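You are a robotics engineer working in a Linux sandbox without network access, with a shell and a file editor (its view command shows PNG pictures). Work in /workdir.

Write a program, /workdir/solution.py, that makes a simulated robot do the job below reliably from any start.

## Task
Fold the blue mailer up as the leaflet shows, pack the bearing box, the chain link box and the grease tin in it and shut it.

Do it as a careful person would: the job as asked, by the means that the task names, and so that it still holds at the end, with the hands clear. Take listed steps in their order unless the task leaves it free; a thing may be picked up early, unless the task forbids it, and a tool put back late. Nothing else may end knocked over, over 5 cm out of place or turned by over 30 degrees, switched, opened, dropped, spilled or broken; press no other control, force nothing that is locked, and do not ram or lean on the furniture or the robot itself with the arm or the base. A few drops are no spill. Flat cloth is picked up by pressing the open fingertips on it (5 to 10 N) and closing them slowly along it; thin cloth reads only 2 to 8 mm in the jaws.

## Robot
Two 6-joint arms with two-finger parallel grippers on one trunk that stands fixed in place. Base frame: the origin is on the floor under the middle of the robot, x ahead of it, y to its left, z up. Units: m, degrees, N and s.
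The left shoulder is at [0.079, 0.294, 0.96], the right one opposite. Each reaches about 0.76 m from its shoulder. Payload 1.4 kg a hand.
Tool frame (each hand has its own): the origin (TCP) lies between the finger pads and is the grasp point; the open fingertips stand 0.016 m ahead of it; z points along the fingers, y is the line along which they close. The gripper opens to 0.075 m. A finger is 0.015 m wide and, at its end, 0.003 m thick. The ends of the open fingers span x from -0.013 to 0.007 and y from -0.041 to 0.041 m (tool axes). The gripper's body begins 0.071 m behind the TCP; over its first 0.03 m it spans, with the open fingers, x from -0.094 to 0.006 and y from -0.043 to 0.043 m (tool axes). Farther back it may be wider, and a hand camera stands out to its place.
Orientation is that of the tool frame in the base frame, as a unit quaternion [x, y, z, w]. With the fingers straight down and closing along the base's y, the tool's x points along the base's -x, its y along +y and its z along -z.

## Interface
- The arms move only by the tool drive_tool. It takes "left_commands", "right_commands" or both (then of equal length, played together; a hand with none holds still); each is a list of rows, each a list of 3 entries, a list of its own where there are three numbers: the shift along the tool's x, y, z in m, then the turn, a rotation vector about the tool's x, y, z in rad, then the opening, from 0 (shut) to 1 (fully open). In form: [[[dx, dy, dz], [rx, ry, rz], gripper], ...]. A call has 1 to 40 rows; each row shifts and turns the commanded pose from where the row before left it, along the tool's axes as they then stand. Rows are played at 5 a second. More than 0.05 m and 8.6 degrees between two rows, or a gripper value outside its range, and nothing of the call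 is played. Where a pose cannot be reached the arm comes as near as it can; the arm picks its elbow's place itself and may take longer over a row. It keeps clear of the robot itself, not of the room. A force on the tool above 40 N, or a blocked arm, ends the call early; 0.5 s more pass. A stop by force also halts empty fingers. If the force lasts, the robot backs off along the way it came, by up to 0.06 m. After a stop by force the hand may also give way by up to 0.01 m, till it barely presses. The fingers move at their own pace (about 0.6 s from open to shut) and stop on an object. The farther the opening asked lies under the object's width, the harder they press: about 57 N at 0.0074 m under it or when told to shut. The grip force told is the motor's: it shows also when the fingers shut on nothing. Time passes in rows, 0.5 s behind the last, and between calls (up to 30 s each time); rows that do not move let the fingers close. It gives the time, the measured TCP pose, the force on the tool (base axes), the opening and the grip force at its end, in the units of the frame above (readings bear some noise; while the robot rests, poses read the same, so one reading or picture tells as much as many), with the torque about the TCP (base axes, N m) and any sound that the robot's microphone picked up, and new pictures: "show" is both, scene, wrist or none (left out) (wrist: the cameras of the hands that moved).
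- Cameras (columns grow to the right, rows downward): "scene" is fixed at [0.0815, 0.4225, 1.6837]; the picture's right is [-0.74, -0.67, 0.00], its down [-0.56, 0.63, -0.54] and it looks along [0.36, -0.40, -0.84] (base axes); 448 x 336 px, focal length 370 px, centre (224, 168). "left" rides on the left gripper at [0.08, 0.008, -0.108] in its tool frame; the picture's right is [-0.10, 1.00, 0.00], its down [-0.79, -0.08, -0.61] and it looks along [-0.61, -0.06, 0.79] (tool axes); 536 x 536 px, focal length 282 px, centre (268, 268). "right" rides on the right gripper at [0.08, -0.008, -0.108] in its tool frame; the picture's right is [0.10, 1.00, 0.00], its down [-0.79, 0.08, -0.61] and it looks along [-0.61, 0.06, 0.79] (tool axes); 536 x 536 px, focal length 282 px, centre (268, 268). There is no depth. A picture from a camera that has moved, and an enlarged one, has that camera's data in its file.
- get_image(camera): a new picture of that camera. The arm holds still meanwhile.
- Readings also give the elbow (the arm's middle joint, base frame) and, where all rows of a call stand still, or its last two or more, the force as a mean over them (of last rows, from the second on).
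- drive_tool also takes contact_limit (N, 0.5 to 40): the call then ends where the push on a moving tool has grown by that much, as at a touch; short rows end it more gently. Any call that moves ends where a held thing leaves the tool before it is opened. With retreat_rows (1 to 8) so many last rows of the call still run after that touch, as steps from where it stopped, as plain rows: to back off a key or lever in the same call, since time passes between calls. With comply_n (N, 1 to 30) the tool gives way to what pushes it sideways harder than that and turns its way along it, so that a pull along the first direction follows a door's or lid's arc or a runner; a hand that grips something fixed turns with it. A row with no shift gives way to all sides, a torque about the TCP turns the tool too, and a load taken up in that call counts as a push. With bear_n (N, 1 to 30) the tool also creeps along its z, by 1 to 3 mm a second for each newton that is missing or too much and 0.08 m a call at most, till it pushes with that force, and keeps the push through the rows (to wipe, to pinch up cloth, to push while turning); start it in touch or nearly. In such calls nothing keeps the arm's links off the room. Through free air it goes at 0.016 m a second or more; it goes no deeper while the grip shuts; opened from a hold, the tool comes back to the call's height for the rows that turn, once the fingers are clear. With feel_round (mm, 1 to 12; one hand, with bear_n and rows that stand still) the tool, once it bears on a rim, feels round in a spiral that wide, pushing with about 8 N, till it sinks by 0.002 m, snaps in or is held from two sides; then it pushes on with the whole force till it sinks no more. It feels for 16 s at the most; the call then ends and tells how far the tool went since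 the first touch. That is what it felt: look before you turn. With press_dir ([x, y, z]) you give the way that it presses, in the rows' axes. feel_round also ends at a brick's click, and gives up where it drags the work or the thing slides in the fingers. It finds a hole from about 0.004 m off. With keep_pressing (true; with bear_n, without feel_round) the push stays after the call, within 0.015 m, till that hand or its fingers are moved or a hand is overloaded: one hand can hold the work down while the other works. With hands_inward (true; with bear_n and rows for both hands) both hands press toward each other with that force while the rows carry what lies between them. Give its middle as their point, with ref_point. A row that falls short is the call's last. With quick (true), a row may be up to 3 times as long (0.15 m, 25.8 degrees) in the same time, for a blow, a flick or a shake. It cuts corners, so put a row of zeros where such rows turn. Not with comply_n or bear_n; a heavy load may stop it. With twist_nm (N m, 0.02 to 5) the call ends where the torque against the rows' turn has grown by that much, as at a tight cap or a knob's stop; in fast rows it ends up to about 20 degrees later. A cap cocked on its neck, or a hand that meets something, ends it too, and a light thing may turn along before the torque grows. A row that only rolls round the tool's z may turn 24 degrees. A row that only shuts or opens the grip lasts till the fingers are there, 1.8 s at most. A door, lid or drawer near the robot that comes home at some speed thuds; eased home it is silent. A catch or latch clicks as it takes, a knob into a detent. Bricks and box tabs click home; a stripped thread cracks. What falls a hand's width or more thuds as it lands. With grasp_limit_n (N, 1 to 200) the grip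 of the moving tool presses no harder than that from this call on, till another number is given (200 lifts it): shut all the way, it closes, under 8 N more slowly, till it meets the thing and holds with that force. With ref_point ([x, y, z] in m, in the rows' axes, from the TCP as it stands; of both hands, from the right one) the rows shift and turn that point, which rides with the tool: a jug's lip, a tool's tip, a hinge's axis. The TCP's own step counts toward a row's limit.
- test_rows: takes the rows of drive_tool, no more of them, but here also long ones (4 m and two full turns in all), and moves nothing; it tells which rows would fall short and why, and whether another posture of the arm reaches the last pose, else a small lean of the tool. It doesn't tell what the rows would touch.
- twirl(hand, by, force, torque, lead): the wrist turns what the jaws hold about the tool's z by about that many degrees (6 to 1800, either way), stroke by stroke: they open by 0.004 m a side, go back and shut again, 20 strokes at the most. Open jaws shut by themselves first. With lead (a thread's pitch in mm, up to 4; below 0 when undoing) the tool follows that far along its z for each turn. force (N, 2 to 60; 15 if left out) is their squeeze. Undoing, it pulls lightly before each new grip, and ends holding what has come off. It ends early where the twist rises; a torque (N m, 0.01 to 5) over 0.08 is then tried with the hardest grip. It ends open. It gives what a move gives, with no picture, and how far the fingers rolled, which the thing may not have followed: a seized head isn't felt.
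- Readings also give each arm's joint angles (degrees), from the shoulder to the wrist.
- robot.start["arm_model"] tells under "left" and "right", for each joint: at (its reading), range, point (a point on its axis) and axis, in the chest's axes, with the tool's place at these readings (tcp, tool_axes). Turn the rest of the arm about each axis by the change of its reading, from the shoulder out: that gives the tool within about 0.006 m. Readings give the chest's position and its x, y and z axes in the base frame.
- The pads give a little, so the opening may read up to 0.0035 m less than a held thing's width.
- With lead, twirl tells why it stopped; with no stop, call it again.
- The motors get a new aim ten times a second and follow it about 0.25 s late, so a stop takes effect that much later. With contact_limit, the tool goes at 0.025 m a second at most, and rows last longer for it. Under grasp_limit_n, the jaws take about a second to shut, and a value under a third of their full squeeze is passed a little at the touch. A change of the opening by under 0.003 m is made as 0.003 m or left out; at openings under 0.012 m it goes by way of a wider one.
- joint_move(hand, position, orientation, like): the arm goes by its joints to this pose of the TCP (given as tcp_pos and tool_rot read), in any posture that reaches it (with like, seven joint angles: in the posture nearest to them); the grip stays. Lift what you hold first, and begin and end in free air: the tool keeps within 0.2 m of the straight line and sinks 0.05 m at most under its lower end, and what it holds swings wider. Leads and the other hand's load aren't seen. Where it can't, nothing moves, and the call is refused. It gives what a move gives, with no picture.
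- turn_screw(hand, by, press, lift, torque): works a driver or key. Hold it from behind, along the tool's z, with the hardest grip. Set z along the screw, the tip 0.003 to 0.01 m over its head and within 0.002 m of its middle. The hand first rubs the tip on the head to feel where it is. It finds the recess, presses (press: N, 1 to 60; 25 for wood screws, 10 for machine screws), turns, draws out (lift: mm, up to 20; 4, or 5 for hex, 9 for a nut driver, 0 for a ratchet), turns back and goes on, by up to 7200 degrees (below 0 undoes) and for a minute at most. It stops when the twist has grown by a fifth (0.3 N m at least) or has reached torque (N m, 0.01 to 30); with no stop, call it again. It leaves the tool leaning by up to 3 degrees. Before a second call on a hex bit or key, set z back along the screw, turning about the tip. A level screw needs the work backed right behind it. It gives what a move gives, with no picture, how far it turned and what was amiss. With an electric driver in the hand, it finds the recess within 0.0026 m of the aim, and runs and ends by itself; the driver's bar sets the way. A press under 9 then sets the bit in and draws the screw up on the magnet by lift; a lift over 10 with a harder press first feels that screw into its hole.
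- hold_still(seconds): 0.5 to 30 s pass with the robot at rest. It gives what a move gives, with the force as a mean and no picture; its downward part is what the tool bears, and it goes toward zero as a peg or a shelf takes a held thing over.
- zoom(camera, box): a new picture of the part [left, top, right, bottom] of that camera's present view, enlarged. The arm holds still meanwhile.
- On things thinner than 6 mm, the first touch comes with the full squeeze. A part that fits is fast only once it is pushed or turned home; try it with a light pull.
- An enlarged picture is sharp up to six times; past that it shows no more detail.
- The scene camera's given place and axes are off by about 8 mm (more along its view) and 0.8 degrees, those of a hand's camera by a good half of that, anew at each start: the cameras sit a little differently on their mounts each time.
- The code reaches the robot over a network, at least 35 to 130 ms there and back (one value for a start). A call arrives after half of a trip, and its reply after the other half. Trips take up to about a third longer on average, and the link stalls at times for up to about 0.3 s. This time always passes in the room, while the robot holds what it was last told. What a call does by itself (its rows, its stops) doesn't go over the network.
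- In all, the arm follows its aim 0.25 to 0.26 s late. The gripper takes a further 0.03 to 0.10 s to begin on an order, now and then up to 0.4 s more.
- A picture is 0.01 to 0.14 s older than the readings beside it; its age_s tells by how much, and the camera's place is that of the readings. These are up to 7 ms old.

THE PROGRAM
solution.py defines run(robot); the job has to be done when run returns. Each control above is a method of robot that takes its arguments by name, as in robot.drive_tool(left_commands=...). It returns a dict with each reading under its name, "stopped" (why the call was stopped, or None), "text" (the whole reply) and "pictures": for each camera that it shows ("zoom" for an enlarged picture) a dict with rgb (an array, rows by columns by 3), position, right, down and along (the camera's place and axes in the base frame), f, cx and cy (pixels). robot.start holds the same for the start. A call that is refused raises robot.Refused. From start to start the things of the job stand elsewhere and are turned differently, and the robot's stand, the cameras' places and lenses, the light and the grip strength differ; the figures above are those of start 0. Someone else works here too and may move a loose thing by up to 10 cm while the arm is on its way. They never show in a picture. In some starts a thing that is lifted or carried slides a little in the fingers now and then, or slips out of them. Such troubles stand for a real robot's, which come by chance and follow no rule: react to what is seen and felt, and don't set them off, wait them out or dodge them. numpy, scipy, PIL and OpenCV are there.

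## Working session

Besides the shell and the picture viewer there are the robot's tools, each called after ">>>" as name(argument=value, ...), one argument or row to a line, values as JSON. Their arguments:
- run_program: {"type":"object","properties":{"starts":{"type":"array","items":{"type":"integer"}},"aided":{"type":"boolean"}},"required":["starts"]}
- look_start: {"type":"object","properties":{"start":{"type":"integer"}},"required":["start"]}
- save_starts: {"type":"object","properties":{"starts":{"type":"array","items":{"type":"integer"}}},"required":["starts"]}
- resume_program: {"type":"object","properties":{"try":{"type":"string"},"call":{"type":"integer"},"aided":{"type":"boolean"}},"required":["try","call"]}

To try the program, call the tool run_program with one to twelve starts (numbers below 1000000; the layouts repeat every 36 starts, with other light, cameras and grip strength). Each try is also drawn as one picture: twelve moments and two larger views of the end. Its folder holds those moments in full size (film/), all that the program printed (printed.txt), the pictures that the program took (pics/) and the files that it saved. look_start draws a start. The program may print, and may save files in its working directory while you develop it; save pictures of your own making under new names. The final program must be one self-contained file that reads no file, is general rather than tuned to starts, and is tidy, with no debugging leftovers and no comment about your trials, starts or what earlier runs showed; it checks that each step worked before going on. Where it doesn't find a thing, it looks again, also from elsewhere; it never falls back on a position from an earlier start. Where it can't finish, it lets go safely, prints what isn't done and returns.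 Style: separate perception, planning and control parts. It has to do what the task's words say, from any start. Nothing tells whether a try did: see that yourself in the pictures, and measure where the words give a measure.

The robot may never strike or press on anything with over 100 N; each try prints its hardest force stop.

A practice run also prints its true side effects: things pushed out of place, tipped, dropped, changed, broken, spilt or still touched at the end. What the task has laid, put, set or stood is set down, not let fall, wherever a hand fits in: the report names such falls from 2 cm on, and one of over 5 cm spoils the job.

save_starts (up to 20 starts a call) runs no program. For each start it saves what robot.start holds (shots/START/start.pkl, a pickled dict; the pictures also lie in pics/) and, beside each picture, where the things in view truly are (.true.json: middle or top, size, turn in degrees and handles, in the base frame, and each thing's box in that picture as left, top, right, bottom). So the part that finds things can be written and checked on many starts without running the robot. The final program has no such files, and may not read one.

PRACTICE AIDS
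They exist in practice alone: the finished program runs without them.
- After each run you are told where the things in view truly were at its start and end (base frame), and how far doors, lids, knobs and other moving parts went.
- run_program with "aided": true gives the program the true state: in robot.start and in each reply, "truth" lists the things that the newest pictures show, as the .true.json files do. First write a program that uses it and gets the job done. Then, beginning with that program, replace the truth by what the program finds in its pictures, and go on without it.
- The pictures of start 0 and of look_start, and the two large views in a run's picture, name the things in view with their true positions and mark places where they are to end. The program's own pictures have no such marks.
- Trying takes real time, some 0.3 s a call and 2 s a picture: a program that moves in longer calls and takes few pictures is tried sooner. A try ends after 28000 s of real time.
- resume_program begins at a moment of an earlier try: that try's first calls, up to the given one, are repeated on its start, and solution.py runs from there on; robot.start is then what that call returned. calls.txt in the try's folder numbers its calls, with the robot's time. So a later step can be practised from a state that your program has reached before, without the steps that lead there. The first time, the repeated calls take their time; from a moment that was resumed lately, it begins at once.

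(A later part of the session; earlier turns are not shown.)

```bash
cd /workdir; cat dev/g_job.py
```

```text
# =============================================================================
# The job
# =============================================================================

class Worker:
    """What is known of the bench, and the ways to move about, look and hold the mailer."""

    def __init__(self, robot):
        self.body = Body(robot)
        self.arms = self.body.arms
        self.mailer, self.locked = None, {}
        self.rivals = []                # other shapes that the mailer may have till it is seen well
        self.resting = None             # the shape that it should spring to if it were let go
        self.busy = "left", {}          # the hand that worked last, and the creases that it worked on
        self.spares, self.tray = {}, {}
        self.chance = np.random.default_rng(0)

    # ---- moving about ----

    def room(self, without=None):
        return Room(list(self.tray.values()), {spare: pose for spare, pose in self.spares.items() if spare is not without})

    def space(self, hand):
        shapes = [self.mailer, *self.rivals] if self.mailer else [Mailer(SIDE_PLACE)]
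        return Space(np.vstack([shape.cloud() for shape in shapes]), self.arms[other(hand)].spheres(), self.room())

    def go(self, hand, posture, gap=None, rest=4, **more):
        """Takes an arm through free space to a posture."""
        arm = self.arms[hand]
        if arm.astray:
            self.body.resync(hand)
        route = find_route(arm.model, arm.aim, posture, max(arm.gap, gap or 0.0), self.space(hand), **more)
        self.body.follow({hand: arm.joint_track(route, gap)}, rest=rest)
        if rest > 2:
            arm.learn_lag()

    def let_go(self, hand):
        """Takes the pressure off a hand that holds the mailer, and lifts it."""
        arm = self.arms[hand]
        if arm.hold:
            pose = arm.goal()
            opening, arm.hold = [Step(pose, gap=0.032)] * 5 * arm.hold.clasps, None
            self.body.move(hand, [Step(pose, force=arm.force / 2), Step(pose), *opening, Step(pose.shifted(0.045 * EZ))], rest=4)

    def park(self, hand):
        self.let_go(hand)
        if not np.allclose(self.arms[hand].aim, PARKED):
            self.go(hand, PARKED, rest=1)

    def back_off(self, hand):
        """From wherever a stroke was cut short, takes the force off and draws the hand out by the freest way."""
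        arm, space = self.arms[hand], self.space(hand)
        if arm.hold and not arm.astray:
            return self.let_go(hand)
        if arm.force.any() and not arm.astray:
            self.body.move(hand, [Step(arm.goal())] * 3)
        spheres, back = arm_spheres(arm.model, arm.q, arm.gap), -arm.pose().R[:, 2]
        if space.clearance(spheres) < 0.025:
            ways = [0.075 * unit(share * back + (1 - share) * EZ) for share in (0.0, 0.5, 1.0)]
            self.body.withdraw(hand, max(ways, key=lambda way: sum(
                min(0.01, space.clearance(spheres + np.r_[k * way, 0])) for k in np.linspace(0.2, 1, 5))))

    def free_hands(self):
        """Gets both hands clear after a step has been cut short."""
        hands = self.busy[0], other(self.busy[0])
        for hand in hands:
            self.back_off(hand)
        for hand in hands:
            self.body.resync(hand)
        for hand in hands:
            self.park(hand)

    # ---- looking ----

    def unlocked(self, spread):
        spread = {name: 2.5 for name, angle in self.mailer.angles.items() if abs(angle) > 5} | spread
        return {name: width for name, width in spread.items() if name not in self.locked}

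    def sight(self, views, spread):
        """The best fit near the expected shape or a rival; failing that, with wider creases or at another place."""
        seen = max((track_mailer(views, shape, spread) for shape in (self.mailer, *self.rivals)), key=lambda s: s.merit)
        wide = {name: 40 for name in seen.unsure(spread) if spread.get(name, 0) > 6}
        if wide:
            widely = track_mailer(views, self.mailer, spread | wide)
            seen = widely if widely.merit > seen.merit and widely.share() > seen.share() else seen
        if seen.share() < 0.45:
            guess = search_mailer([*views, self.body.look("scene")], self.mailer)
            seen = max(seen, track_mailer(views, guess, spread), key=lambda s: s.merit)
        return seen

    def observe(self, watch=(), mover=None):
        """Fits the mailer to new pictures; while it is in doubt, the mover looks from elsewhere.

        watch: the creases that may have changed, and by about how many degrees."""
        spread, views = self.unlocked(dict(watch)), [self.body.look(hand) for hand in HANDS]
        seen = self.sight(views, spread)
        doubts = seen.unsure(spread)
        doubts += [name for name, width in spread.items() if name not in doubts
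                   and abs(seen.mailer.angles[name] - self.mailer.angles[name]) > 5 + width]
        for _ in range(2):
            if not doubts or mover is None:
                break
            self.rivals.append(seen.mailer)
            posture = viewing_posture(self.arms[mover].model, views[HANDS.index(mover)], mover, seen.mailer,
                                      [name for name in doubts if name != "floor"], self.space(mover), self.chance)
            if posture is not None:
                self.go(mover, posture)
                views.append(self.body.look(mover))
                seen = self.sight(views, spread)
                doubts = seen.unsure(spread)
        if seen.is_lost():
            raise JobFailed("the mailer is not to be seen")
        self.mailer, self.rivals = seen.mailer, []

    def glance(self, hands, watch=()):
        """Brings the mailer up to date if these cameras show it well."""
        spread = self.unlocked(dict.fromkeys(watch, 3))
        seen = track_mailer([self.body.look(hand) for hand in hands], self.mailer, spread)
        if seen.is_lost():
            raise JobFailed("the mailer has moved")
        if "floor" not in seen.unsure(spread):
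            self.mailer = seen.mailer

    # ---- strokes ----

    def plan(self, hand, *groups, others=NO_SPHERES):
        stroke = choose_from_groups(self.arms[hand].model, self.mailer, groups, spaces(self.mailer, others))
        if stroke is None:
            raise JobFailed(f"the {hand} hand has no room to work")
        return stroke

    def plan_pair(self, mailer, hand, groups, holds):
        """A stroke of this hand and a hold of the other one that keeps out of its way, or None."""
        work, helper = choose_from_groups(self.arms[hand].model, mailer, groups, spaces(mailer)), self.arms[other(hand)]
        if work is None:
            return None
        space_at = spaces_beside(mailer, work)
        if helper.hold and mailer is self.mailer:
            kept = Stroke(helper.hold.handled, brace=[Step(helper.goal(), helper.gap, bracing(work.push(), -14))])
            kept.rate(helper.model, space_at)
            if kept.merit > 5:
                return work, kept
        hold = choose_from_groups(helper.model, mailer, holds(work.push()), space_at, margin=8)
        return hold and (work, hold)

    def set_up(self, place, hand, groups, holds):
        """Plans a stroke, has the other hand hold the mailer for it, and returns it.

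        If the mailer does not stand well for that, it is first slid to the place, or to a better one near by."""
        for moves in range(4):
            options = [self.mailer] if is_near(self.mailer.pose, place, 0.035, 12) and self.mailer.pose.p[0] > BENCH_FRONT else []
            options += [self.mailer.placed(pose) for pose in places_around(place)
                        if not is_near(self.mailer.pose, pose, 0.006, 2)]
            best = -np.inf, None, None
            for mailer in options:
                stays = mailer is self.mailer
                if (stays or self.plan_move(mailer, mailer.pose)) and (pair := self.plan_pair(mailer, hand, groups, holds)):
                    merit = min(stroke.merit for stroke in pair) + (3 + moves) * stays
                    best = max(best, (merit, mailer, pair), key=lambda option: option[0])
                    if merit > 6:
                        break
            _, mailer, pair = best
            if mailer is self.mailer:
                self.hold(other(hand), pair[1])
                return pair[0]
            if mailer is None:
                break
            self.place(mailer.pose)
        raise JobFailed(f"the {hand} hand has no room to work")

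    def prepare(self, hand, stroke, watch=()):
        """Goes to the stroke's beginning, looks again, and fits the stroke to the mailer as it then stands."""
        self.let_go(hand)
        self.go(hand, stroke.postures[0], stroke.steps()[0].gap)
        self.glance([hand], watch)
        return drawn_up(stroke.design, self.mailer)

    def play(self, hand, stroke, *parts):
        """Does these parts of a stroke, or all of them."""
        for name in parts or stroke.parts:
            steps = stroke.parts[name]
            self.body.move(hand, steps, rest={"leave": 4, "approach": 2}.get(name, 1), grasp_limit_n=stroke.grips.get(name, 25))
            if name == "approach":
                self.body.settle(hand)
            self.mailer = self.mailer.bent(next((step.bends for step in steps[::-1] if step.bends), {}))

    def begin(self, hand, stroke, watch):
        stroke = self.prepare(hand, stroke, watch)
        self.busy, self.rivals, self.resting = (hand, watch), [self.mailer], self.mailer
        return stroke

    def perform(self, hand, stroke, watch):
        self.play(hand, self.begin(hand, stroke, watch))
        self.observe(watch, mover=hand)
        self.resting = None

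    def take_hold(self, hand, stroke):
        self.play(hand, self.prepare(hand, stroke), "approach", "press")
        self.arms[hand].hold = stroke

    def hold(self, hand, stroke):
        if "press" not in stroke.parts:
            return self.body.move(hand, [Step(self.arms[hand].goal(), force=-14 * EZ)])
        self.let_go(hand)
        if sphere_distances(stroke.swept(), self.arms[other(hand)].spheres()).min() < 0.03:
            self.park(other(hand))
        self.take_hold(hand, stroke)

    # ---- moving the mailer ----

    def plan_move(self, mailer, goal):
        """The strokes that slide the mailer to the goal, or None: the right hand's on a wall
        once one is finished, and till then both hands' on flat card."""
        if mailer.is_rolled(-1):
            groups = {"right": side_clasps(-1, force=2, goal=goal) + front_clasps(-1, force=2, goal=goal)}
        else:
            groups = {hand: [press_designs(hand, drag_spots(side_of(hand), mailer), force=8, goal=goal)] for hand in HANDS[::-1]}
        strokes, taken = {}, NO_SPHERES
        for hand in groups:
            strokes[hand] = choose_from_groups(self.arms[hand].model, mailer, groups[hand], spaces(mailer, taken))
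            if strokes[hand] is None:
                return None
            taken = strokes[hand].spheres[0]
        return strokes

    def pull(self, hand, spot, goal):
        """The steps by which a pressing hand drags its spot along to the goal; None if it is off the spot or lacks room."""
        arm = self.arms[hand]
        stroke = Stroke(drag=drag_steps(arm.goal(), spot, 8, self.mailer.pose, goal))
        stroke.rate(arm.model, lambda *_: Space(np.zeros((0, 3))))
        if stroke.merit > 0 and np.linalg.norm(arm.goal() @ TIP - self.mailer.pose @ spot) < 0.028:
            return stroke.steps()
        return None

    def drag(self, strokes, goal):
        """Both hands press on the mailer and slide it to the goal."""
        for hand in HANDS:
            self.let_go(hand)
        for hand, stroke in strokes.items():
            self.go(hand, stroke.postures[0], 0.0)
        planned = self.mailer.pose
        self.observe()
        if not is_near(self.mailer.pose, planned, 0.015, 5):
            return
        for part in ("approach", "press"):
            self.body.move_both({hand: stroke.design(self.mailer).parts[part] for hand, stroke in strokes.items()})
        for _ in range(4):
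            pulls = {hand: self.pull(hand, stroke.design.args[1], goal) for hand, stroke in strokes.items()}
            if is_near(self.mailer.pose, goal, 0.004, 1.5) or not all(pulls.values()):
                break
            self.body.move_both(pulls, rest=3)
            self.mailer = self.mailer.placed(goal)
            self.observe()
        for hand, stroke in strokes.items():
            self.arms[hand].hold = stroke
            self.let_go(hand)

    def slide(self, strokes, goal):
        """The right hand takes a wall and slides the mailer to the goal."""
        arm = self.arms["right"]
        self.park("left")
        if not (arm.hold and arm.hold.clasps and arm.hold.handled == strokes["right"].handled):
            self.take_hold("right", strokes["right"])
        self.body.move("right", slide_steps(arm.goal(), self.mailer.pose, goal), rest=4)
        self.mailer = self.mailer.placed(goal)
        self.observe()

    def place(self, goal):
        """Slides the mailer to the goal, in several pulls where one will not do."""
        for _ in range(7):
            most = min(1.0, 35 / max(self.mailer.pose.gap(goal)[1], 1))
            for share in (1, 0.6, 0.3):
                stop = self.mailer.pose.toward(goal, most * share)
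                if strokes := self.plan_move(self.mailer, stop):
                    break
            else:
                raise JobFailed("the hands cannot reach the mailer to slide it")
            (self.slide if self.mailer.is_rolled(-1) else self.drag)(strokes, stop)
            if is_near(self.mailer.pose, goal, 0.01, 3):
                return
        raise JobFailed("the mailer would not slide into place")


class Job(Worker):
    """The steps of the leaflet, and the packing."""

    TRIES = 6

    def __init__(self, robot):
        super().__init__(robot)
        self.left_to_do = self.steps()

    def steps(self):
        return [
            ("find the blank", self.calibrate),
            *((f"raise the {wall} wall", partial(self.raise_wall, wall)) for wall in WALL_PLACES),
            *((f"fold in the {HANDS[side < 0]} {wall} ear", partial(self.fold_ear, wall, side)) for wall, side in EAR_PLACES),
            *((f"raise the {HANDS[side < 0]} side wall", partial(self.raise_side, side)) for side in (1, -1)),
            *((f"roll in the {HANDS[side < 0]} side wall", partial(self.close_side, side)) for side in (-1, 1)),
            ("pack the spares", self.pack_all),
            *((f"bend the lid's {HANDS[side < 0]} wing", partial(self.bend_wing, side)) for side in (-1, 1)),
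            ("bend the tuck flap", self.bend_tuck),
            ("shut the lid", self.shut_lid)]

    def work(self):
        while self.left_to_do:
            self.attempt(self.left_to_do[0][1])
            self.left_to_do.pop(0)

    def attempt(self, step):
        """Does a step; whenever it fails, frees the hands, looks again and starts it over."""
        for tries in range(self.TRIES):
            try:
                if tries:
                    self.recover()
                return step()
            except JobFailed:
                if tries == self.TRIES - 1:
                    raise

    def recover(self):
        if self.resting:
            self.mailer, self.rivals = self.resting.placed(self.mailer.pose), [self.mailer]
        self.free_hands()
        if self.mailer:
            hand, watch = self.busy
            self.observe(dict.fromkeys(watch, 12), mover=hand)
        self.resting = None

    def calibrate(self):
        """Finds the flat blank, and measures both arms against it."""
        self.mailer = None
        blank = locate_flat_blank([self.body.look(camera) for camera in ("scene", *HANDS)], BENCH + CARD)
        if blank is None:
            raise JobFailed("the blank is not to be seen")
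        calibration = Calibration({hand: arm.model for hand, arm in self.arms.items()}, blank)
        for hand, count in (("right", 8), ("left", 8), ("right", 1)):
            arm, views = self.arms[hand], []
            self.park(other(hand))
            for posture in survey_postures(arm.model, hand, calibration.blank, count, self.chance):
                self.go(hand, posture, FULL_GAP)
                views.append(self.body.look(hand))
                shows = calibration.add(hand, arm.q.copy(), arm.way.copy(), views[-1])
            if len(views) > 4:
                calibration.add_fingertips(hand, views)
        if not (calibration.is_sound() and shows):
            raise JobFailed("the pictures of the blank do not agree")
        self.mailer = Mailer(calibration.blank)

    # ---- the front and the back wall ----

    def raise_wall(self, wall):
        """The wall's left ear is lifted off the bench, and the wall is turned up by it."""
        ear, outward = sided("ear_" + wall, 1), 1 if wall == "back" else -1
        for _ in range(8):
            now, ear_now = self.mailer.angles[wall], self.mailer.angles[ear]
            if now > 70:
                return
            spots, watch = [(0, -190), (16, -190)], {wall: 8, ear: 15, sided("ear_" + wall, -1): 6}
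            if now < 12 and ear_now < 25:
                groups, spots, watch = [ear_lifts(wall)], [(x, -185) for x in (16 * outward, 0, 16)], {ear: 15}
            elif wall == "front" and now > 35 and ear_now < 22:
                groups = tip_over_plans(wall)
            else:
                groups = [designs for top, designs in carry_plans(wall) if rest_angle(top) > now - 5]
            self.perform("left", self.set_up(WALL_PLACES[wall], "left", groups, press_holds("right", spots)), watch)
        raise JobFailed(f"the {wall} wall would not stand up")

    def fold_ear(self, wall, side):
        ear, hand = sided("ear_" + wall, side), HANDS[side < 0]
        for _ in range(4):
            if self.mailer.angles[ear] > 58:
                return
            down = -np.sign(self.mailer.crease(ear)[1][2])
            groups = [partial(steered_designs, partial(push_stroke, ear, down * lower, 0.044, 140, 0.03, early))
                      for lower, early in ((0.012, 0.004), (0.012, 0.007), (0.012, 0.01), (0.0, 0.01))]
            holds = press_holds(other(hand), [(x, -190 * side) for x in (0, 16, 32)])
            self.perform(hand, self.set_up(EAR_PLACES[wall, side], hand, groups, holds), {wall: 4, ear: 15})
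        raise JobFailed(f"the {ear} would not fold in")

    # ---- the side walls ----

    def set_up_side(self, side, designs):
        """The other hand holds the mailer by its own side wall once that is finished, and till then by the floor."""
        if self.mailer.is_rolled(-side):
            holds = partial(side_clasps, -side, force=14)
        else:
            holds = press_holds(HANDS[side > 0], floor_spots(-side))
        return self.set_up(SIDE_PLACE, HANDS[side < 0], [designs], holds)

    def raise_side(self, side):
        outer, inner = curled(side, 0, 0)
        for _ in range(6):
            if self.mailer.angles[outer] > 25:
                return
            designs = side_designs(raise_side_stroke, side) if self.mailer.angles[inner] > 10 else side_lifts(side)
            self.perform(HANDS[side < 0], self.set_up_side(side, designs), {outer: 10, inner: 10, sided("ear_back", side): 8})
        raise JobFailed(f"the {outer} wall would not rise")

    def brace(self, hand):
        """This hand draws the front and the back wall upright by the ears on its side."""
        arm, side = self.arms[hand], side_of(hand)
        watch = dict.fromkeys(("front", "back", *ears_of(side)), 5)
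        self.let_go(hand)
        self.rivals = []
        self.observe(watch | dict.fromkeys(ears_of(side), 12), mover=hand)
        stroke = self.prepare(hand, self.plan(hand, *brace_plans(side), others=self.arms[other(hand)].spheres()), watch)
        self.play(hand, stroke)
        self.resting = self.resting.bent({"front": 73, "back": 78})
        for _ in range(5):
            if arm.sunk() > 0.009:
                raise JobFailed("the fingers have slipped off the ears")
            self.observe(watch)
            if min(self.mailer.angles["front"], self.mailer.angles["back"]) > UPRIGHT - 4:
                return stroke
            self.body.move(hand, [rebraced(arm.goal(), self.body.gap(hand), arm.force, self.mailer)] * 4, rest=3)
        raise JobFailed("the walls would not stand upright")

    def roll_side(self, side):
        hand, helper = HANDS[side < 0], HANDS[side > 0]
        stroke = self.set_up_side(side, side_designs(roll_stroke, side))
        stroke = self.begin(hand, stroke, [*curled(side, 0, 0), "front", "back", *ears_of(1), *ears_of(-1)])
        self.play(hand, stroke, "approach", "sweep")
        self.mailer = self.mailer.bent(dict.fromkeys(ears_of(side), 95))
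        brace = None if self.locked else self.brace(helper)
        self.play(hand, stroke, "lower")
        self.resting = self.resting.bent(curled(side, 53, 104) | dict.fromkeys(ears_of(side), 77))
        if self.arms[hand].sunk() < -0.012:
            raise JobFailed("the inner wall would not go down")
        self.play(hand, stroke, "pinch", "ease", "iron", "relax", "leave")
        if brace:
            self.arms[helper].hold = brace
            self.let_go(helper)
            self.mailer = self.mailer.bent(dict.fromkeys(ears_of(-side), 73))
        self.rivals = [self.resting.placed(self.mailer.pose)]

    def close_side(self, side):
        """Rolls the inner wall down till both its tabs have clicked into the floor."""
        hand, (outer, inner) = HANDS[side < 0], curled(side, 0, 0)
        for _ in range(5):
            if self.body.clicks >= 2:
                return self.lock_side(side)
            if self.mailer.angles[outer] < 78:
                self.roll_side(side)
            else:
                self.play(hand, self.prepare(hand, self.plan(hand, seat_designs(side), others=self.arms[other(hand)].spheres())))
                self.rivals = [self.resting.placed(self.mailer.pose)] if self.resting else []
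            if self.body.clicks < 2:
                self.observe(dict.fromkeys((outer, inner, "front", "back"), 6), mover=hand)
        raise JobFailed(f"the tabs of the {inner} wall would not click home")

    def lock_side(self, side):
        self.locked |= curled(side, 90, 180) | dict.fromkeys(ears_of(side), 90)
        self.mailer, self.rivals, self.resting = self.mailer.bent(self.locked), [], None
        self.observe(dict.fromkeys(ears_of(-side), 6))
        self.body.clicks = 0
```

```bash
cd /workdir; cat dev/b_model.py; cat dev/f_ctl.py
```

```text
# =============================================================================
# The mailer: its own frame has the origin on the middle of the floor's upper
# face, x toward the lid, y to the left and z up.
# =============================================================================

CARD = 0.003
HALF_DEPTH, HALF_WIDTH, WALL = 0.0564, 0.0933, 0.0628


def in_outline(outline, point):
    return cv2.pointPolygonTest((outline[:, :2] / MM).astype("f4"),
                                (float(point[0] / MM), float(point[1] / MM)), False) >= 0


def outline_samples(outline, spacing):
    """Points along an outline and the outward normals there."""
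    for a, b in zip(outline, np.roll(outline, -1, 0)):
        length = np.linalg.norm(b - a)
        if length < 0.006:
            continue
        along = (b - a) / length
        normal = np.cross(along, EZ)
        if in_outline(outline, (a + b) / 2 + normal * 0.5 * MM):
            normal = -normal
        for s in np.linspace(0.002, length - 0.002, max(2, int(length / spacing))):
            yield a + along * s, normal


class Panel:
    """A flat piece of the blank, hinged to its parent; a positive angle folds it up."""

    def __init__(self, parent, hinge, axis, outline):
        self.parent = parent
        self.hinge = np.r_[np.array(hinge) * MM, -CARD / 2]
        self.axis = np.r_[axis, 0.0]
        self.outline = np.c_[np.array(outline, float) * MM, np.zeros(len(outline))]
        hull = ConvexHull(self.outline[:, :2])
        self.side_middles = np.c_[hull.points[hull.simplices].mean(1), np.zeros(len(hull.simplices))]
        hull = hull.equations
        self.normals = np.vstack([EZ, -EZ, np.c_[hull[:, :2], np.zeros(len(hull))]])
        self.offsets = np.r_[0, CARD, -hull[:, 2]]
        low, high = self.outline.min(0), self.outline.max(0)
        grid = np.mgrid[low[0]:high[0]:0.006, low[1]:high[1]:0.006].reshape(2, -1).T
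        self.cloud = np.array([np.r_[p, 0] for p in grid if self.covers(p)]
                              + [p for p, _ in outline_samples(self.outline, 0.005)]) - EZ * CARD / 2

    def covers(self, point):
        return in_outline(self.outline, point)


def _mirrored(points):
    return [(x, -y) for x, y in points]


def _both_sides(half):
    return half + _mirrored(half)[::-1]


def _blank():
    panels = {
        "floor": Panel(None, (0, 0), (1, 0), _both_sides([(-56.4, 93.3), (56.4, 93.3)])),
        "front": Panel("floor", (-56.4, 0), (0, 1), _both_sides(
            [(-108.6, 3), (-111, 8.5), (-119, 11.4), (-119, 90), (-56.4, 90)])),
        "back": Panel("floor", (56.4, 0), (0, -1), _both_sides([(56.4, 90), (119.3, 90)])),
        "lid": Panel("back", (119.3, 0), (0, -1), _both_sides([(119.3, 82.3), (228.6, 82.3)])),
        "tuck": Panel("lid", (228.6, 0), (0, -1), _both_sides(
            [(228.6, 77.3), (265, 77.3), (273, 75.6), (280, 71), (284.4, 64), (286, 56)])),
    }
    ear = [(59.5, 89.9), (59.5, 138.3), (64, 142.4), (101, 142.4), (115.2, 117), (117, 89.9)]
    sides = [
        ("ear_back", "back", (88, 89.9), ear),
        ("ear_front", "front", (-88, 89.9), [(-x, y) for x, y in ear]),
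        ("outer", "floor", (0, 93.3), [(-56.4, 93.3), (-57.8, 98), (-57.8, 156.3),
                                       (57.8, 156.3), (57.8, 98), (56.4, 93.3)]),
        ("top", "outer", (0, 156.3), [(-53.7, 156.3), (-53.7, 163), (53.7, 163), (53.7, 156.3)]),
        ("inner", "top", (0, 163), [(-53.7, 163), (-50.5, 223.8), (50.5, 223.8), (53.7, 163)]),
        ("wing", "lid", (174, 81.6), [(122, 81.6), (123, 89), (127, 99.3), (136, 112.7),
                                      (149.7, 124.5), (168.5, 135.9), (203.4, 135.9), (222, 81.6)]),
    ]
    for side in (1, -1):
        for name, parent, (x, y), outline in sides:
            panels[sided(name, side)] = Panel(
                parent if parent in panels else sided(parent, side), (x, side * y), (side, 0),
                outline if side > 0 else _mirrored(outline))
    return panels


def sided(name, side):
    return name + ("_left" if side > 0 else "_right")


PANELS = _blank()
SLOTS = [np.array([(sx * x, sy * y, 0) for x, y in ((18, 84.6), (41.6, 84.6), (41.6, 89), (18, 89))]) * MM
         for sx in (1, -1) for sy in (1, -1)]


def crease_of(name):
    """The narrow top of a side wall bends as much as the inner wall does, so they share one angle."""
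    return name.replace("top", "inner")


CREASES = [name for name in PANELS if name != "floor" and crease_of(name) == name]


def lineage(name):
    """The creases between the panel and the floor."""
    return [] if name == "floor" else [crease_of(name)] + lineage(PANELS[name].parent)


def carried_by(crease):
    """The panels that move when this crease bends."""
    return [name for name in PANELS if crease in lineage(name)]


def _joined(name, point, normal):
    """Whether the panel goes on into another one at this point of its outline."""
    return any(panel.covers(point + normal * 0.0015) for other, panel in PANELS.items()
               if panel.parent == name or other == PANELS[name].parent)


def _edges(name):
    """Points on the panel's cut edges and on the outside of its creases, and the edges' directions there."""
    samples = [(p - EZ * depth, np.cross(n, EZ)) for p, n in outline_samples(PANELS[name].outline, 0.005)
               for depth in ((CARD,) if _joined(name, p, n) else (0, CARD))
               if not (abs(p[1]) > 0.22 and 0.016 < abs(p[0]) < 0.044)
               and not (name == "front" and abs(p[1]) < 0.013 and p[0] < -0.1)]
    return np.array([p for p, _ in samples]), np.array([along for _, along in samples])


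EDGES = {name: _edges(name) for name in PANELS}
BLUE_FACES = {name: np.array([True, True] + [_joined(name, *side) for side in zip(panel.side_middles, panel.normals[2:])])
              for name, panel in PANELS.items()}


class Mailer:
    """Where the mailer stands, and how far each crease is bent, in degrees."""

    def __init__(self, pose, angles=None):
        self.pose, self.angles = pose, {name: (angles or {}).get(name, 0.0) for name in CREASES}
        self.panels = {"floor": pose}
        for name, panel in list(PANELS.items())[1:]:
            self.panels[name] = self.panels[panel.parent] @ about(panel.hinge, panel.axis, self.angles[crease_of(name)])

    def bent(self, angles):
        return Mailer(self.pose, self.angles | angles)

    def placed(self, pose):
        return Mailer(pose, self.angles)

    def is_rolled(self, side):
        return bool(self.angles[sided("inner", side)] > 80)

    def opening(self):
        """How many degrees the lid stands above its shut position."""
        return 180 - self.angles["back"] - self.angles["lid"]

    def crease(self, name):
        """A point on the panel's hinge and the hinge's axis, in the base frame."""
        return self.panels[name] @ PANELS[name].hinge, self.panels[name].R @ PANELS[name].axis

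    def cloud(self, without=()):
        return np.vstack([self.panels[name] @ panel.cloud for name, panel in PANELS.items() if name not in without])

    def cast(self, origin, rays):
        """How far along each ray the card lies, and whether it shows a blue face there."""
        depth, blue = np.full(len(rays), np.inf), np.zeros(len(rays), bool)
        for name, panel in PANELS.items():
            pose = self.panels[name]
            closing = rays @ pose.R @ panel.normals.T + 1e-12
            crossing = (panel.offsets - panel.normals @ (pose.inverse() @ origin)) / closing
            entry = np.where(closing < 0, crossing, -np.inf)
            near = entry.max(1)
            hit = (near > 0) & (near < np.minimum(depth, np.where(closing > 0, crossing, np.inf).min(1)))
            depth[hit], blue[hit] = near[hit], BLUE_FACES[name][entry[hit].argmax(1)]
        return depth, blue


def _flat_rim():
    rim = [(p, -n) for slot in SLOTS for p, n in outline_samples(slot, 0.005)]
    for panel in PANELS.values():
        for p, n in outline_samples(panel.outline, 0.005):
            at_tab = abs(p[1]) > 0.22 and 0.016 < abs(p[0]) < 0.044
            if not at_tab and not any(q.covers(p + n * 0.004) for q in PANELS.values()):
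                rim.append((p, n))
    return np.array([p for p, _ in rim]), np.array([n for _, n in rim])


FLAT_RIM = _flat_rim()


# =============================================================================
# Control
# =============================================================================

ROW_TIME = 0.2


class Arm:
    """One arm's state, and the rows that make its soft joints follow a path.

    hold: the stroke by which it holds the mailer; astray: the robot's command may differ from the one kept here."""

    def __init__(self, start, hand):
        self.hand, self.model = hand, ArmModel(start, hand)
        self.chain = self.model.chain
        self.q = joint_reading(start, hand)
        self.aim, self.command = self.q.copy(), self.q.copy()
        self.way, self.force = np.zeros(6), np.zeros(3)
        self.gap = min(FULL_GAP, start[hand + "_finger_gap"])
        self.trim = np.zeros((2, 6))
        self.hold, self.astray = None, False

    def pose(self):
        return self.model.tool(self.q, self.way)

    def goal(self):
        return self.model.tool(self.aim, self.way)

    def sunk(self):
        """How far the hand is below its goal."""
        return self.goal().p[2] - self.pose().p[2]

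    def camera(self):
        return self.model.camera(self.q + self.model.give(self.q, self.force), self.way)

    def spheres(self):
        """The room that the arm takes, both where it is and where it is told to be."""
        return np.vstack([arm_spheres(self.model, q, self.gap) for q in (self.aim, self.command)])

    def lag(self):
        """How far each joint trails its command, for the way it last went."""
        load = np.abs(self.chain.weight_torque(self.aim))
        friction = np.radians([0.33, 0.4, 0.7, 0.5, 0.6, 0.6] + load * [0, 0.09, 0.02, 0.7, 0.7, 0])
        forward = (1 + self.way) / 2
        return self.way * friction + forward * self.trim[1] + (1 - forward) * self.trim[0]

    def learn_lag(self):
        """Takes most of what the resting arm is short of its aim into the lag."""
        self.trim += (0.5 + 0.25 * np.array([-self.way, self.way])) * np.clip(self.aim - self.q, -0.012, 0.012)

    def row_counts(self, steps, speed):
        counts, pose = [], self.goal()
        for step in steps:
            distance, angle = pose.gap(step.pose)
            pace, pose = (step.speed or speed) * ROW_TIME, step.pose
            counts.append(int(max(1, np.ceil(max(distance / pace, angle / min(7.0, pace * 400)) - 0.02))))
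        return counts

    def track(self, steps, speed, counts=None):
        """Joint aims, gaps and forces, one for each row, along straight lines through the steps."""
        out, q, pose, gap, force = [], self.aim, self.goal(), self.gap, self.force
        for step, count in zip(steps, self.row_counts(steps, speed) if counts is None else counts):
            new_gap = gap if step.gap is None else step.gap
            for k in np.arange(1, count + 1) / count:
                q, miss = self.model.solve(pose.toward(step.pose, k), q, self.way, margin=np.radians(1.5))
                if miss > 0.002:
                    raise JobFailed(f"the {self.hand} arm cannot reach {np.round(step.pose.p, 3)}")
                out.append((q, gap + k * (new_gap - gap), force + k * (step.force - force)))
            pose, gap, force = step.pose, new_gap, step.force
        return out

    def joint_track(self, postures, gap=None):
        out, q = [], self.aim
        for posture in postures:
            travel = self.chain.forward(q)[0].gap(self.chain.forward(posture)[0])[0]
            count = int(max(1, np.ceil(max(np.degrees(np.abs(posture - q)).max() / 7, travel / 0.035))))
            out += [(q + (posture - q) * k / count, self.gap if gap is None else gap, np.zeros(3))
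                    for k in range(1, count + 1)]
            q = posture
        return out

    def advance(self, aim, gap, force):
        """The command that brings the joints to this aim against their friction."""
        change = aim - self.aim
        self.way = np.where(np.abs(change) > np.radians(0.04), np.sign(change),
                            np.clip(self.way + change / np.radians(0.04), -1, 1))
        self.aim, self.gap, self.force = aim, gap, force
        self.trim *= np.exp(-np.abs(change).max())
        return self.clamp(aim + self.lag() + self.chain.lead(aim, force))

    def clamp(self, q):
        return np.clip(q, self.chain.limits[:, 0] + 0.004, self.chain.limits[:, 1] - 0.004)

    def rows_needed(self, start, command):
        distance, angle = self.chain.forward(start)[0].gap(self.chain.forward(command)[0])
        return int(max(1, np.ceil(max(distance / 0.046, angle / 8.2))))

    def rows(self, start, command, gap, count):
        first, last = self.chain.forward(start)[0], self.chain.forward(command)[0]
        poses = [first.toward(last, k / count) for k in range(count + 1)]
        changes = [before.inverse() @ pose for before, pose in zip(poses, poses[1:])]
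        return [[change.p.tolist(), log_rot(change.R).tolist(), float(np.clip(gap / FULL_GAP, 0, 1))]
                for change in changes]

    def start_afresh(self, command):
        self.aim, self.command = self.q.copy(), command.copy()
        self.way, self.force, self.hold = np.zeros(6), np.zeros(3), None


class Body:
    """Both arms and the cameras, behind the robot's calls."""

    def __init__(self, robot):
        self.robot, self.reply = robot, robot.start
        self.arms = {hand: Arm(robot.start, hand) for hand in HANDS}
        self.clicks = 0

    def _call(self, control, **arguments):
        try:
            self.reply = getattr(self.robot, control)(**arguments)
        except self.robot.Refused as refusal:
            raise JobFailed(str(refusal)) from refusal
        self.clicks += str(self.reply.get("heard")).count("click")
        for hand, arm in self.arms.items():
            if hand + "_joint angles" in self.reply:
                arm.q = joint_reading(self.reply, hand)
        return self.reply

    def _play(self, frames, **options):
        """Plays frames, each a joint command and a gap for every moving hand, in as few calls as may be."""
        while frames:
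            rows, ends = {hand: [] for hand in frames[0]}, []
            for frame in frames:
                count = max(self.arms[hand].rows_needed(self.arms[hand].command, frame[hand][0]) for hand in frame)
                if ends and ends[-1] + count > 40:
                    break
                for hand, (command, gap) in frame.items():
                    rows[hand] += self.arms[hand].rows(self.arms[hand].command, command, gap, count)
                    self.arms[hand].command = command
                ends.append(len(rows[hand]))
            reply = self._call("drive_tool", **{hand + "_commands": r for hand, r in rows.items()}, **options)
            for hand in rows if reply["stopped"] else ():
                self.arms[hand].command, self.arms[hand].astray = self.arms[hand].q.copy(), True
            if "left the tool" in (reply["stopped"] or ""):
                row = int(re.search(r"row (\d+)", reply["stopped"])[1])
                frames = frames[min(len(frames) - 1, np.searchsorted(ends, row)):]
            elif reply["stopped"] or "out of reach" in reply["text"]:
                raise JobFailed(reply["stopped"] or re.search(r".*out of reach.*", reply["text"])[0])
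            else:
                frames = frames[len(ends):]

    def follow(self, tracks, rest=1, **options):
        """Plays the arms' tracks together; the shorter one holds still at its end."""
        count = max(len(track) for track in tracks.values()) + rest
        commands = {hand: [(self.arms[hand].advance(*point), point[1]) for point in track] for hand, track in tracks.items()}
        self._play([{hand: c[min(k, len(c) - 1)] for hand, c in commands.items()} for k in range(count)], **options)

    def move(self, hand, steps, speed=0.04, **options):
        """One hand goes through its steps; if the other holds the work down, it leans against the push."""
        tracks, holder = {hand: self.arms[hand].track(steps, speed)}, self.arms[other(hand)]
        if holder.hold and (any(force[:2].any() for _, _, force in tracks[hand]) or holder.force[:2].any()):
            tracks[holder.hand] = [(holder.aim, holder.gap, bracing(force, holder.force[2]))
                                   for _, _, force in tracks[hand]]
        self.follow(tracks, **options)

    def move_both(self, steps, speed=0.04, **options):
        """Both hands go through their steps, keeping pace with each other."""
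        counts = np.max([self.arms[hand].row_counts(steps[hand], speed) for hand in HANDS], 0)
        self.follow({hand: self.arms[hand].track(steps[hand], speed, counts) for hand in HANDS}, **options)

    def settle(self, hand, within=0.003):
        """Nudges the joints that have stuck well short of their aim or slid past it."""
        arm = self.arms[hand]
        for _ in range(2):
            arm.learn_lag()
            if arm.pose().gap(arm.goal())[0] < within:
                break
            error = arm.aim - arm.q
            arm.way = np.where(error * arm.way > 0, np.sign(error), 0.6 * np.sign(error) * (np.abs(error) > 0.003))
            self.follow({hand: [(arm.aim, arm.gap, arm.force)]}, rest=2)

    def resync(self, hand):
        """Gives a free arm an absolute command, so that later rows start from a known pose."""
        arm, pose = self.arms[hand], pose_reading(self.reply, hand).shifted(0.004 * EZ)
        self._call("joint_move", hand=hand, position=pose.p.tolist(), orientation=self.reply[hand + "_tool_rot"],
                   like=self.reply[hand + "_joint angles"])
        arm.start_afresh(arm.chain.inverse(pose, arm.q)[0])
        arm.astray = False

    def withdraw(self, hand, way, release=True):
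        """Shifts the fingers by this much from wherever they are told to be; first they release what they hold."""
        arm = self.arms[hand]
        if release:
            arm.gap = min(FULL_GAP, self.gap(hand) + 0.02 * (self.gap(hand) > 0.001))
        shift = pose_reading(self.reply, hand).R.T @ way / 12
        arm.hold, arm.astray = None, True
        self._call("drive_tool", **{hand + "_commands": [[(k * shift).tolist(), [0, 0, 0], arm.gap / FULL_GAP]
                                                         for k in [0] * 5 + [1] * 12 + [0] * 2]})

    def gap(self, hand):
        return self.reply[hand + "_finger_gap"]

    def look(self, camera):
        picture = self.robot.get_image(camera=camera)["pictures"][camera]
        blockers = np.vstack([arm_spheres(arm.model, arm.q, arm.gap) for arm in self.arms.values()])
        if camera not in HANDS:
            return View(picture, blockers=blockers)
        return View(picture, self.arms[camera].camera(), blockers, 8 if self.arms[camera].force.any() else 1)
```

```bash
cd /workdir; cat dev/x_dev.py dev/z1.py; cat dev/mk.sh dev/st.sh; ls runs | tail -15
```

```text
# ---- development only ----
import pickle, time, os, sys, types, traceback
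np.set_printoptions(precision=4, suppress=True, linewidth=200)
def log(*a):
    open('log.txt','a').write(' '.join(str(x) for x in a)+'\n')
class Counted:
    def __init__(s,robot,n=0): s._r=robot; s.n=n; s.start=robot.start; s.Refused=robot.Refused; s.T={}; s.t=0; s._up(robot.start); s.A=true_angles(s); s.M=None; s.S={}
    def _up(s,r):
        s.t=r.get('time_s',s.t)
        if r.get('truth'): s.T=s.T|{t['name'].replace('blue mailer ',''):t for t in r['truth']}
    def __getattr__(s,k):
        if k.startswith('_'): raise AttributeError(k)
        f=getattr(s._r,k)
        def g(**kw):
            try: r=f(**kw)
            except s.Refused as e: log('   REFUSED',k,str(e)[:200]); raise
            finally: s.n+=1
            s._up(r)
            A=true_angles(s); ch=[f"{short(n)}={v:.0f}" for n,v in sorted(A.items()) if abs(v-s.A.get(n,v))>2.5]
            s.A|={n:v for n,v in A.items() if abs(v-s.A.get(n,999))>2.5}
            m=s.T.get('blue mailer')
            if m and (s.M is None or np.abs((np.r_[m['centre'],m['yaw']/400,m['tilt']/400]-s.M)).max()>.0035):
                s.M=np.r_[m['centre'],m['yaw']/400,m['tilt']/400]; ch.append(f"M={m['centre']} {m['yaw']+90:.0f} t{m['tilt']:.0f}")
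            for n,t in s.T.items():
                if 'centre' in t and 'now' not in t and n!='blue mailer' and np.abs(np.subtract(t['centre'],s.S.setdefault(n,t['centre']))).max()>.008:
                    s.S[n]=t['centre']; ch.append(f"{n}={t['centre']}")
            for h in HANDS:
                if np.linalg.norm(r.get(h+'_force',0))>30: ch.append(f"F{h[0]}={np.round(r[h+'_force']).astype(int)}")
            if ch: log(f'      #{s.n}',*ch)
            if r.get('heard'): log('   SOUND',s.n,r.get('heard'))
            if r.get('stopped'): log('   STOP',s.n,r['stopped'][:160])
            return r
        return g
TN={'front wall':'front','back wall':'back','lid':'lid','tuck flap':'tuck'}
for _s in ('left','right'):
    for _a,_b in (('front ear','ear_front'),('back ear','ear_back'),('outer wall','outer'),('wall top','top'),('inner wall','inner'),('lid wing','wing')): TN[_s+' '+_a]=_b+'_'+_s
def short(n): return n.replace('_left','L').replace('_right','R').replace('ear_front','ef').replace('ear_back','eb')
def true_angles(robot): return {TN.get(k,k):t['now'] for k,t in robot.T.items() if 'now' in t}
def show_args(d):
    f=lambda a:('z%s'%np.round(a[:,2],1) if a.ndim==2 else str(np.round(a,3))) if isinstance(a,np.ndarray) else str(round(a,3) if isinstance(a,float) else '' if isinstance(a,(list,Pose)) else getattr(a,'name',a))
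    return d.func.__name__[:-7]+' '+' '.join(map(f,d.args)).replace('  ',' ').replace('. ',' ')
def err(body,h):
    a=body.arms[h]; return f"err {np.round((a.pose().p-a.goal().p)*1e3).astype(int)} F {np.round(body.reply[h+'_force']).astype(int)}"
def _reg():
    m=types.ModuleType('<run_path>'); m.__dict__.update(globals()); sys.modules['<run_path>']=m
def dump(name,views,M,T,guess=None,spread=None):
    pickle.dump(([(dict(rgb=v.rgb,f=v.f,cx=v.centre[0],cy=v.centre[1]),v.pose.p,v.pose.R,v.blockers,v.slack) for v in views],M.pose.p,M.pose.R,M.angles,T,guess and (guess.pose.p,guess.pose.R,guess.angles),spread),open(name+'.pkl','wb'))
def save(name,job):
    _reg(); body=job.body; keep=body.robot,body.reply,job.left_to_do; n=body.robot.n
    body.robot=body.reply=None; job.left_to_do=len(job.left_to_do)
    try: pickle.dump((job,n),open(name+'.pkl','wb'))
    finally: body.robot,body.reply,job.left_to_do=keep
def load(path,robot):
    _reg(); job,n=pickle.load(open('/workdir/runs/'+path+'.pkl','rb')); job.body.robot=Counted(robot,n); job.body.reply=robot.start
    job.left_to_do=job.steps()[-job.left_to_do:]
    if job.mailer: job.mailer=job.mailer.bent({})
    job.__dict__.setdefault('resting',None)
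    job.spares={[s for s in SPARES if s.name==k.name][0]:v for k,v in job.spares.items()}
    job.tray={[s for s in SPARES if s.name==k.name][0]:v for k,v in job.tray.items()}
    JOB[:]=[job]
    return job
JOB=[]
def around(owner,name):
    def deco(f):
        plain=owner[name] if isinstance(owner,dict) else getattr(owner,name)
        def g(*a,**k): return f(plain,*a,**k)
        g.__name__=g.__qualname__=name
        if isinstance(owner,dict): owner[name]=g
        else: setattr(owner,name,g)
    return deco
@around(Worker,'__init__')
def _(plain,job,robot): plain(job,Counted(robot)); JOB[:]=[job]
@around(globals(),'choose_stroke')
def _(plain,model,mailer,designs,*a):
    t=time.process_time(); s=plain(model,mailer,designs,*a); h='L' if model.chain.points[0][1]>0 else 'R'
    if not QUIET or not s: log('plan',h,(show_args(s.design)+' m%.0f'%s.merit) if s else 'NONE '+(designs[0].func.__name__ if len(designs) else ''),'%.0fs'%(time.process_time()-t) if time.process_time()-t>4 else '')
    return s
@around(globals(),'track_mailer')
def _(plain,views,guess,spread,*a):
    seen=plain(views,guess,spread,*a); r=JOB[0].body.robot; M=seen.mailer; T=true_angles(r); un=seen.unsure(spread)
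    off=[n for n in spread if abs(T.get(n,M.angles[n])-M.angles[n])>2.5]
    log(f"  see#{r.n}",np.round(M.pose.p[:2],3),'%.0f'%heading(M.pose.R[:,0]),'s%.2f/%d'%(seen.share(),len(seen.shown)),*[f"{short(n)}={M.angles[n]:.0f}"+(f"({T[n]:.0f})" if n in off else '') for n in spread if spread[n]>3 or n in off],[short(n) for n in un] or '')
    if un or off or not T: dump(f'see{r.n:03d}',views,M,r.T,guess,spread)
    return seen
@around(globals(),'search_mailer')
def _(plain,views,guess):
    m=plain(views,guess); log('  SEARCH',np.round(m.pose.p[:2],3),'%.0f'%heading(m.pose.R[:,0])); return m
@around(globals(),'find_spare')
def _(plain,view,s):
    f=plain(view,s); job=JOB[0]; r=job.body.robot; t=r.T.get(s.name)
    log(f'  spare#{r.n}',s.name[:2]+(' -' if f is None else f" {np.round(f.p[:2],3)}"+(f" d{np.round((f.p[:2]-t['centre'][:2])*1e3)} {wrap(heading(f.R[:,0])-t['yaw'],180)*s.faces:.0f}" if t else '')))
    dump(f'spa{r.n:03d}',[view],job.mailer,r.T); return f
@around(Calibration,'is_sound')
def _(plain,c):
    log('  misfits',np.round(c.misfits,1).tolist(),'tips',list(c.tips),np.round(c.blank.p[:2],3),'%.0f'%heading(c.blank.R[:,0])); return plain(c)
@around(Job,'attempt')
def _(plain,job,step):
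    k=len(job.steps())-len(job.left_to_do); save('s%02d'%k,job)
    log('STAGE s%02d'%k,job.left_to_do[0][0],'#%d'%job.body.robot.n,'t%.0f'%job.body.robot.t)
    if k>=STOP_AT[0]: raise SystemExit
    return plain(job,step)
STOP_AT=[99]
@around(JobFailed,'__init__')
def _(plain,e,*a):
    plain(e,*a); log('FAIL',str(a[0])[:200],[f.name for f in traceback.extract_stack()[-9:-2] if f.name not in ('g','_')])
for _n in ('drag','slide'):
    @around(Worker,_n)
    def _(plain,job,strokes,goal,_n=_n): log(_n,np.round(goal.p[:2],3),'%.0f'%heading(goal.R[:,0]),*[show_args(s.design)+' m%.0f'%s.merit for s in strokes.values()]); return plain(job,strokes,goal)
@around(Worker,'plan_move')
def _(plain,*a):
    QUIET.append(1)
    try: return plain(*a)
    finally: QUIET.pop()
QUIET=[]
@around(Worker,'free_hands')
def _(plain,job): log('free_hands #%d'%job.body.robot.n); return plain(job)
def guarded(f):
    def run(robot):
        try: f(robot); log('END #%d'%JOB[0].body.robot.n,'t%.0f'%JOB[0].body.robot.t)
        except SystemExit: pass
        except Exception as e: log("EXC",repr(e)[:600],[(f.name,f.lineno) for f in traceback.extract_tb(e.__traceback__) if f.name not in ('g','_')][2:])
    return run
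run=guarded(run)
def resume(path,stop=99,before=None):
    STOP_AT[0]=stop
    def go(robot):
        job=load(path,robot)
        if before: before(job)
        job.work()
        for hand in HANDS: job.park(hand)
    return guarded(go)
def auto(paths,stop=99,before=None):
    def go(robot):
        _reg(); q=np.r_[joint_reading(robot.start,'left'),joint_reading(robot.start,'right')]
        def miss(p):
            j,n=pickle.load(open('/workdir/runs/'+p+'.pkl','rb')); return np.abs(np.r_[j.arms['left'].q,j.arms['right'].q]-q).max()
        p=min(paths,key=miss); log('RESUME',p,round(miss(p),4))
        resume(p,stop(p) if callable(stop) else stop,before)(robot)
    return go
def chunked(n):
    plain=Body.move
    def move(self,hand,steps,**k):
        if not any(s.bends for s in steps): return plain(self,hand,steps,**k)
        for i in range(0,len(steps),n):
            plain(self,hand,steps[i:i+n],**k); b=steps[i:i+n][-1].bends or {}
            log('     >',*[f"{short(a)}={v:.0f}" for a,v in b.items()],err(self,hand),'| T',*[f"{short(a)}={true_angles(self.robot).get(a,-99):.1f}" for a in b])
    Body.move=move
@around(Worker,'play')
def _(plain,job,hand,stroke,*parts):
    kind=stroke.design.func.__name__
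    if kind not in ('roll_stroke','seat_stroke','brace_stroke','tuck_in_stroke','shut_stroke','pack_stroke'): return plain(job,hand,stroke,*parts)
    for name in parts or stroke.parts:
        plain(job,hand,stroke,name)
        if name not in ('approach','relax','ease'): log('     >',name,err(job.body,hand),'gap %.1f'%(job.body.gap(hand)*1e3))
cd /workdir; cat dev/[a-w]_*.py dev/x_dev.py "$@" > solution.py; python3 -m py_compile solution.py
# usage: st.sh run start fromstage [lines] [width]
cd /workdir; echo "== $2"; sed -n "/STAGE $3/,\$p" runs/$1_start$2/log.txt | sed "s/np.float64//g; s/; the commanded pose is now the measured one//; s/(the readings are from after the stop)//; s/, '_play'//; s/, 'follow'//; s/'//g" | grep -v '^   STOP\|^  *SOUND.*thud$' | head -${4:-60} | cut -c1-${5:-140}
080_start9
081_start6
082_start3
083_start6
084_start6
085_start10
085_start11
085_start12
085_start15
085_start16
085_start17
085_start23
085_start24
085_start26
085_start8
```

```bash
cd /workdir; for s in 10 11 12 16 17 24; do echo "== $s"; sed -n '1,/STAGE s07/p' runs/085_start$s/log.txt | grep -E 'STAGE|^      #' | sed -E 's/M=\[[^]]*\] [-0-9]+ t[0-9]+//; s/(ef|eb)[LR]=[-0-9]+//g; s/(lid|tuck|wing[LR])=[-0-9]+//g; s/STAGE (s[0-9]+).*/| \1/; s/ +#[0-9]+//' | tr '\n' ' ' | tr -s ' '; echo; done; sed -n 1,148p dev/c_arm.py | grep -n "def lead" -A16
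```

```text
== 10
| s00 | s01 back=79 back=35 back=43 back=87 back=80 | s02 front=87 front=117 front=62 back=76 front=140 front=74 | s03 back=71 | s04 front=68 | s05 | s06 back=67 | s07 
== 11
| s00 | s01 back=54 back=25 back=21 back=42 back=38 back=47 back=87 back=80 | s02 front=87 front=118 front=62 back=76 front=140 front=73 | s03 back=71 | s04 front=66 | s05 | s06 | s07 
== 12
| s00 | s01 back=54 back=24 back=21 back=86 back=41 back=37 back=46 back=87 outerR=-3 back=80 outerR=-0 | s02 front=87 front=117 front=62 back=76 front=60 front=141 front=74 | s03 back=70 | s04 front=67 | s05 | s06 | s07 
== 16
| s00 | s01 back=54 back=25 back=22 back=88 back=42 back=38 back=46 back=139 back=87 back=80 | s02 front=94 front=118 front=63 back=76 front=141 front=75 | s03 back=70 | s04 front=68 | s05 | s06 back=68 | s07 
== 17
| s00 | s01 back=78 back=35 back=42 back=87 back=80 | s02 front=87 front=117 front=62 back=75 front=140 front=74 | s03 back=69 | s04 front=68 | s05 front=65 | s06 | s07 
== 24
| s00 | s01 back=54 back=25 back=21 back=81 back=38 back=34 back=43 back=87 back=80 | s02 front=87 front=119 front=63 back=76 front=141 front=75 | s03 back=71 | s04 front=71 | s05 front=68 | s06 back=69 | s07 
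64:    def lead(self, q, force):
65-        """How far the command must lie beyond q for the tool to exert this force, as far as is safe."""
66-        if not force.any():
67-            return np.zeros(6)
68-        jac = self.jacobian(q)[1]
69-        lead = jac[:3].T @ force / self.STIFFNESS
70-        shift, tilt = np.linalg.norm((jac @ lead).reshape(2, 3), axis=1)
71-        return lead / max(1.0, np.abs(lead).max() / np.radians(9), shift / 0.085, tilt / np.radians(14.5))
72-
73-    def inverse(self, goal, seed, margin=0.0, steps=40):
74-        """Joint angles for a pose, and what is left of the error in m."""
75-        low, high = self.limits[:, 0] + margin, self.limits[:, 1] - margin
76-        q = np.clip(seed, low, high)
77-        for _ in range(steps):
78-            pose, jac = self.jacobian(q)
79-            error = np.r_[goal.p - pose.p, 0.2 * log_rot(goal.R @ pose.R.T)]
80-            if error @ error < 1e-10:
```

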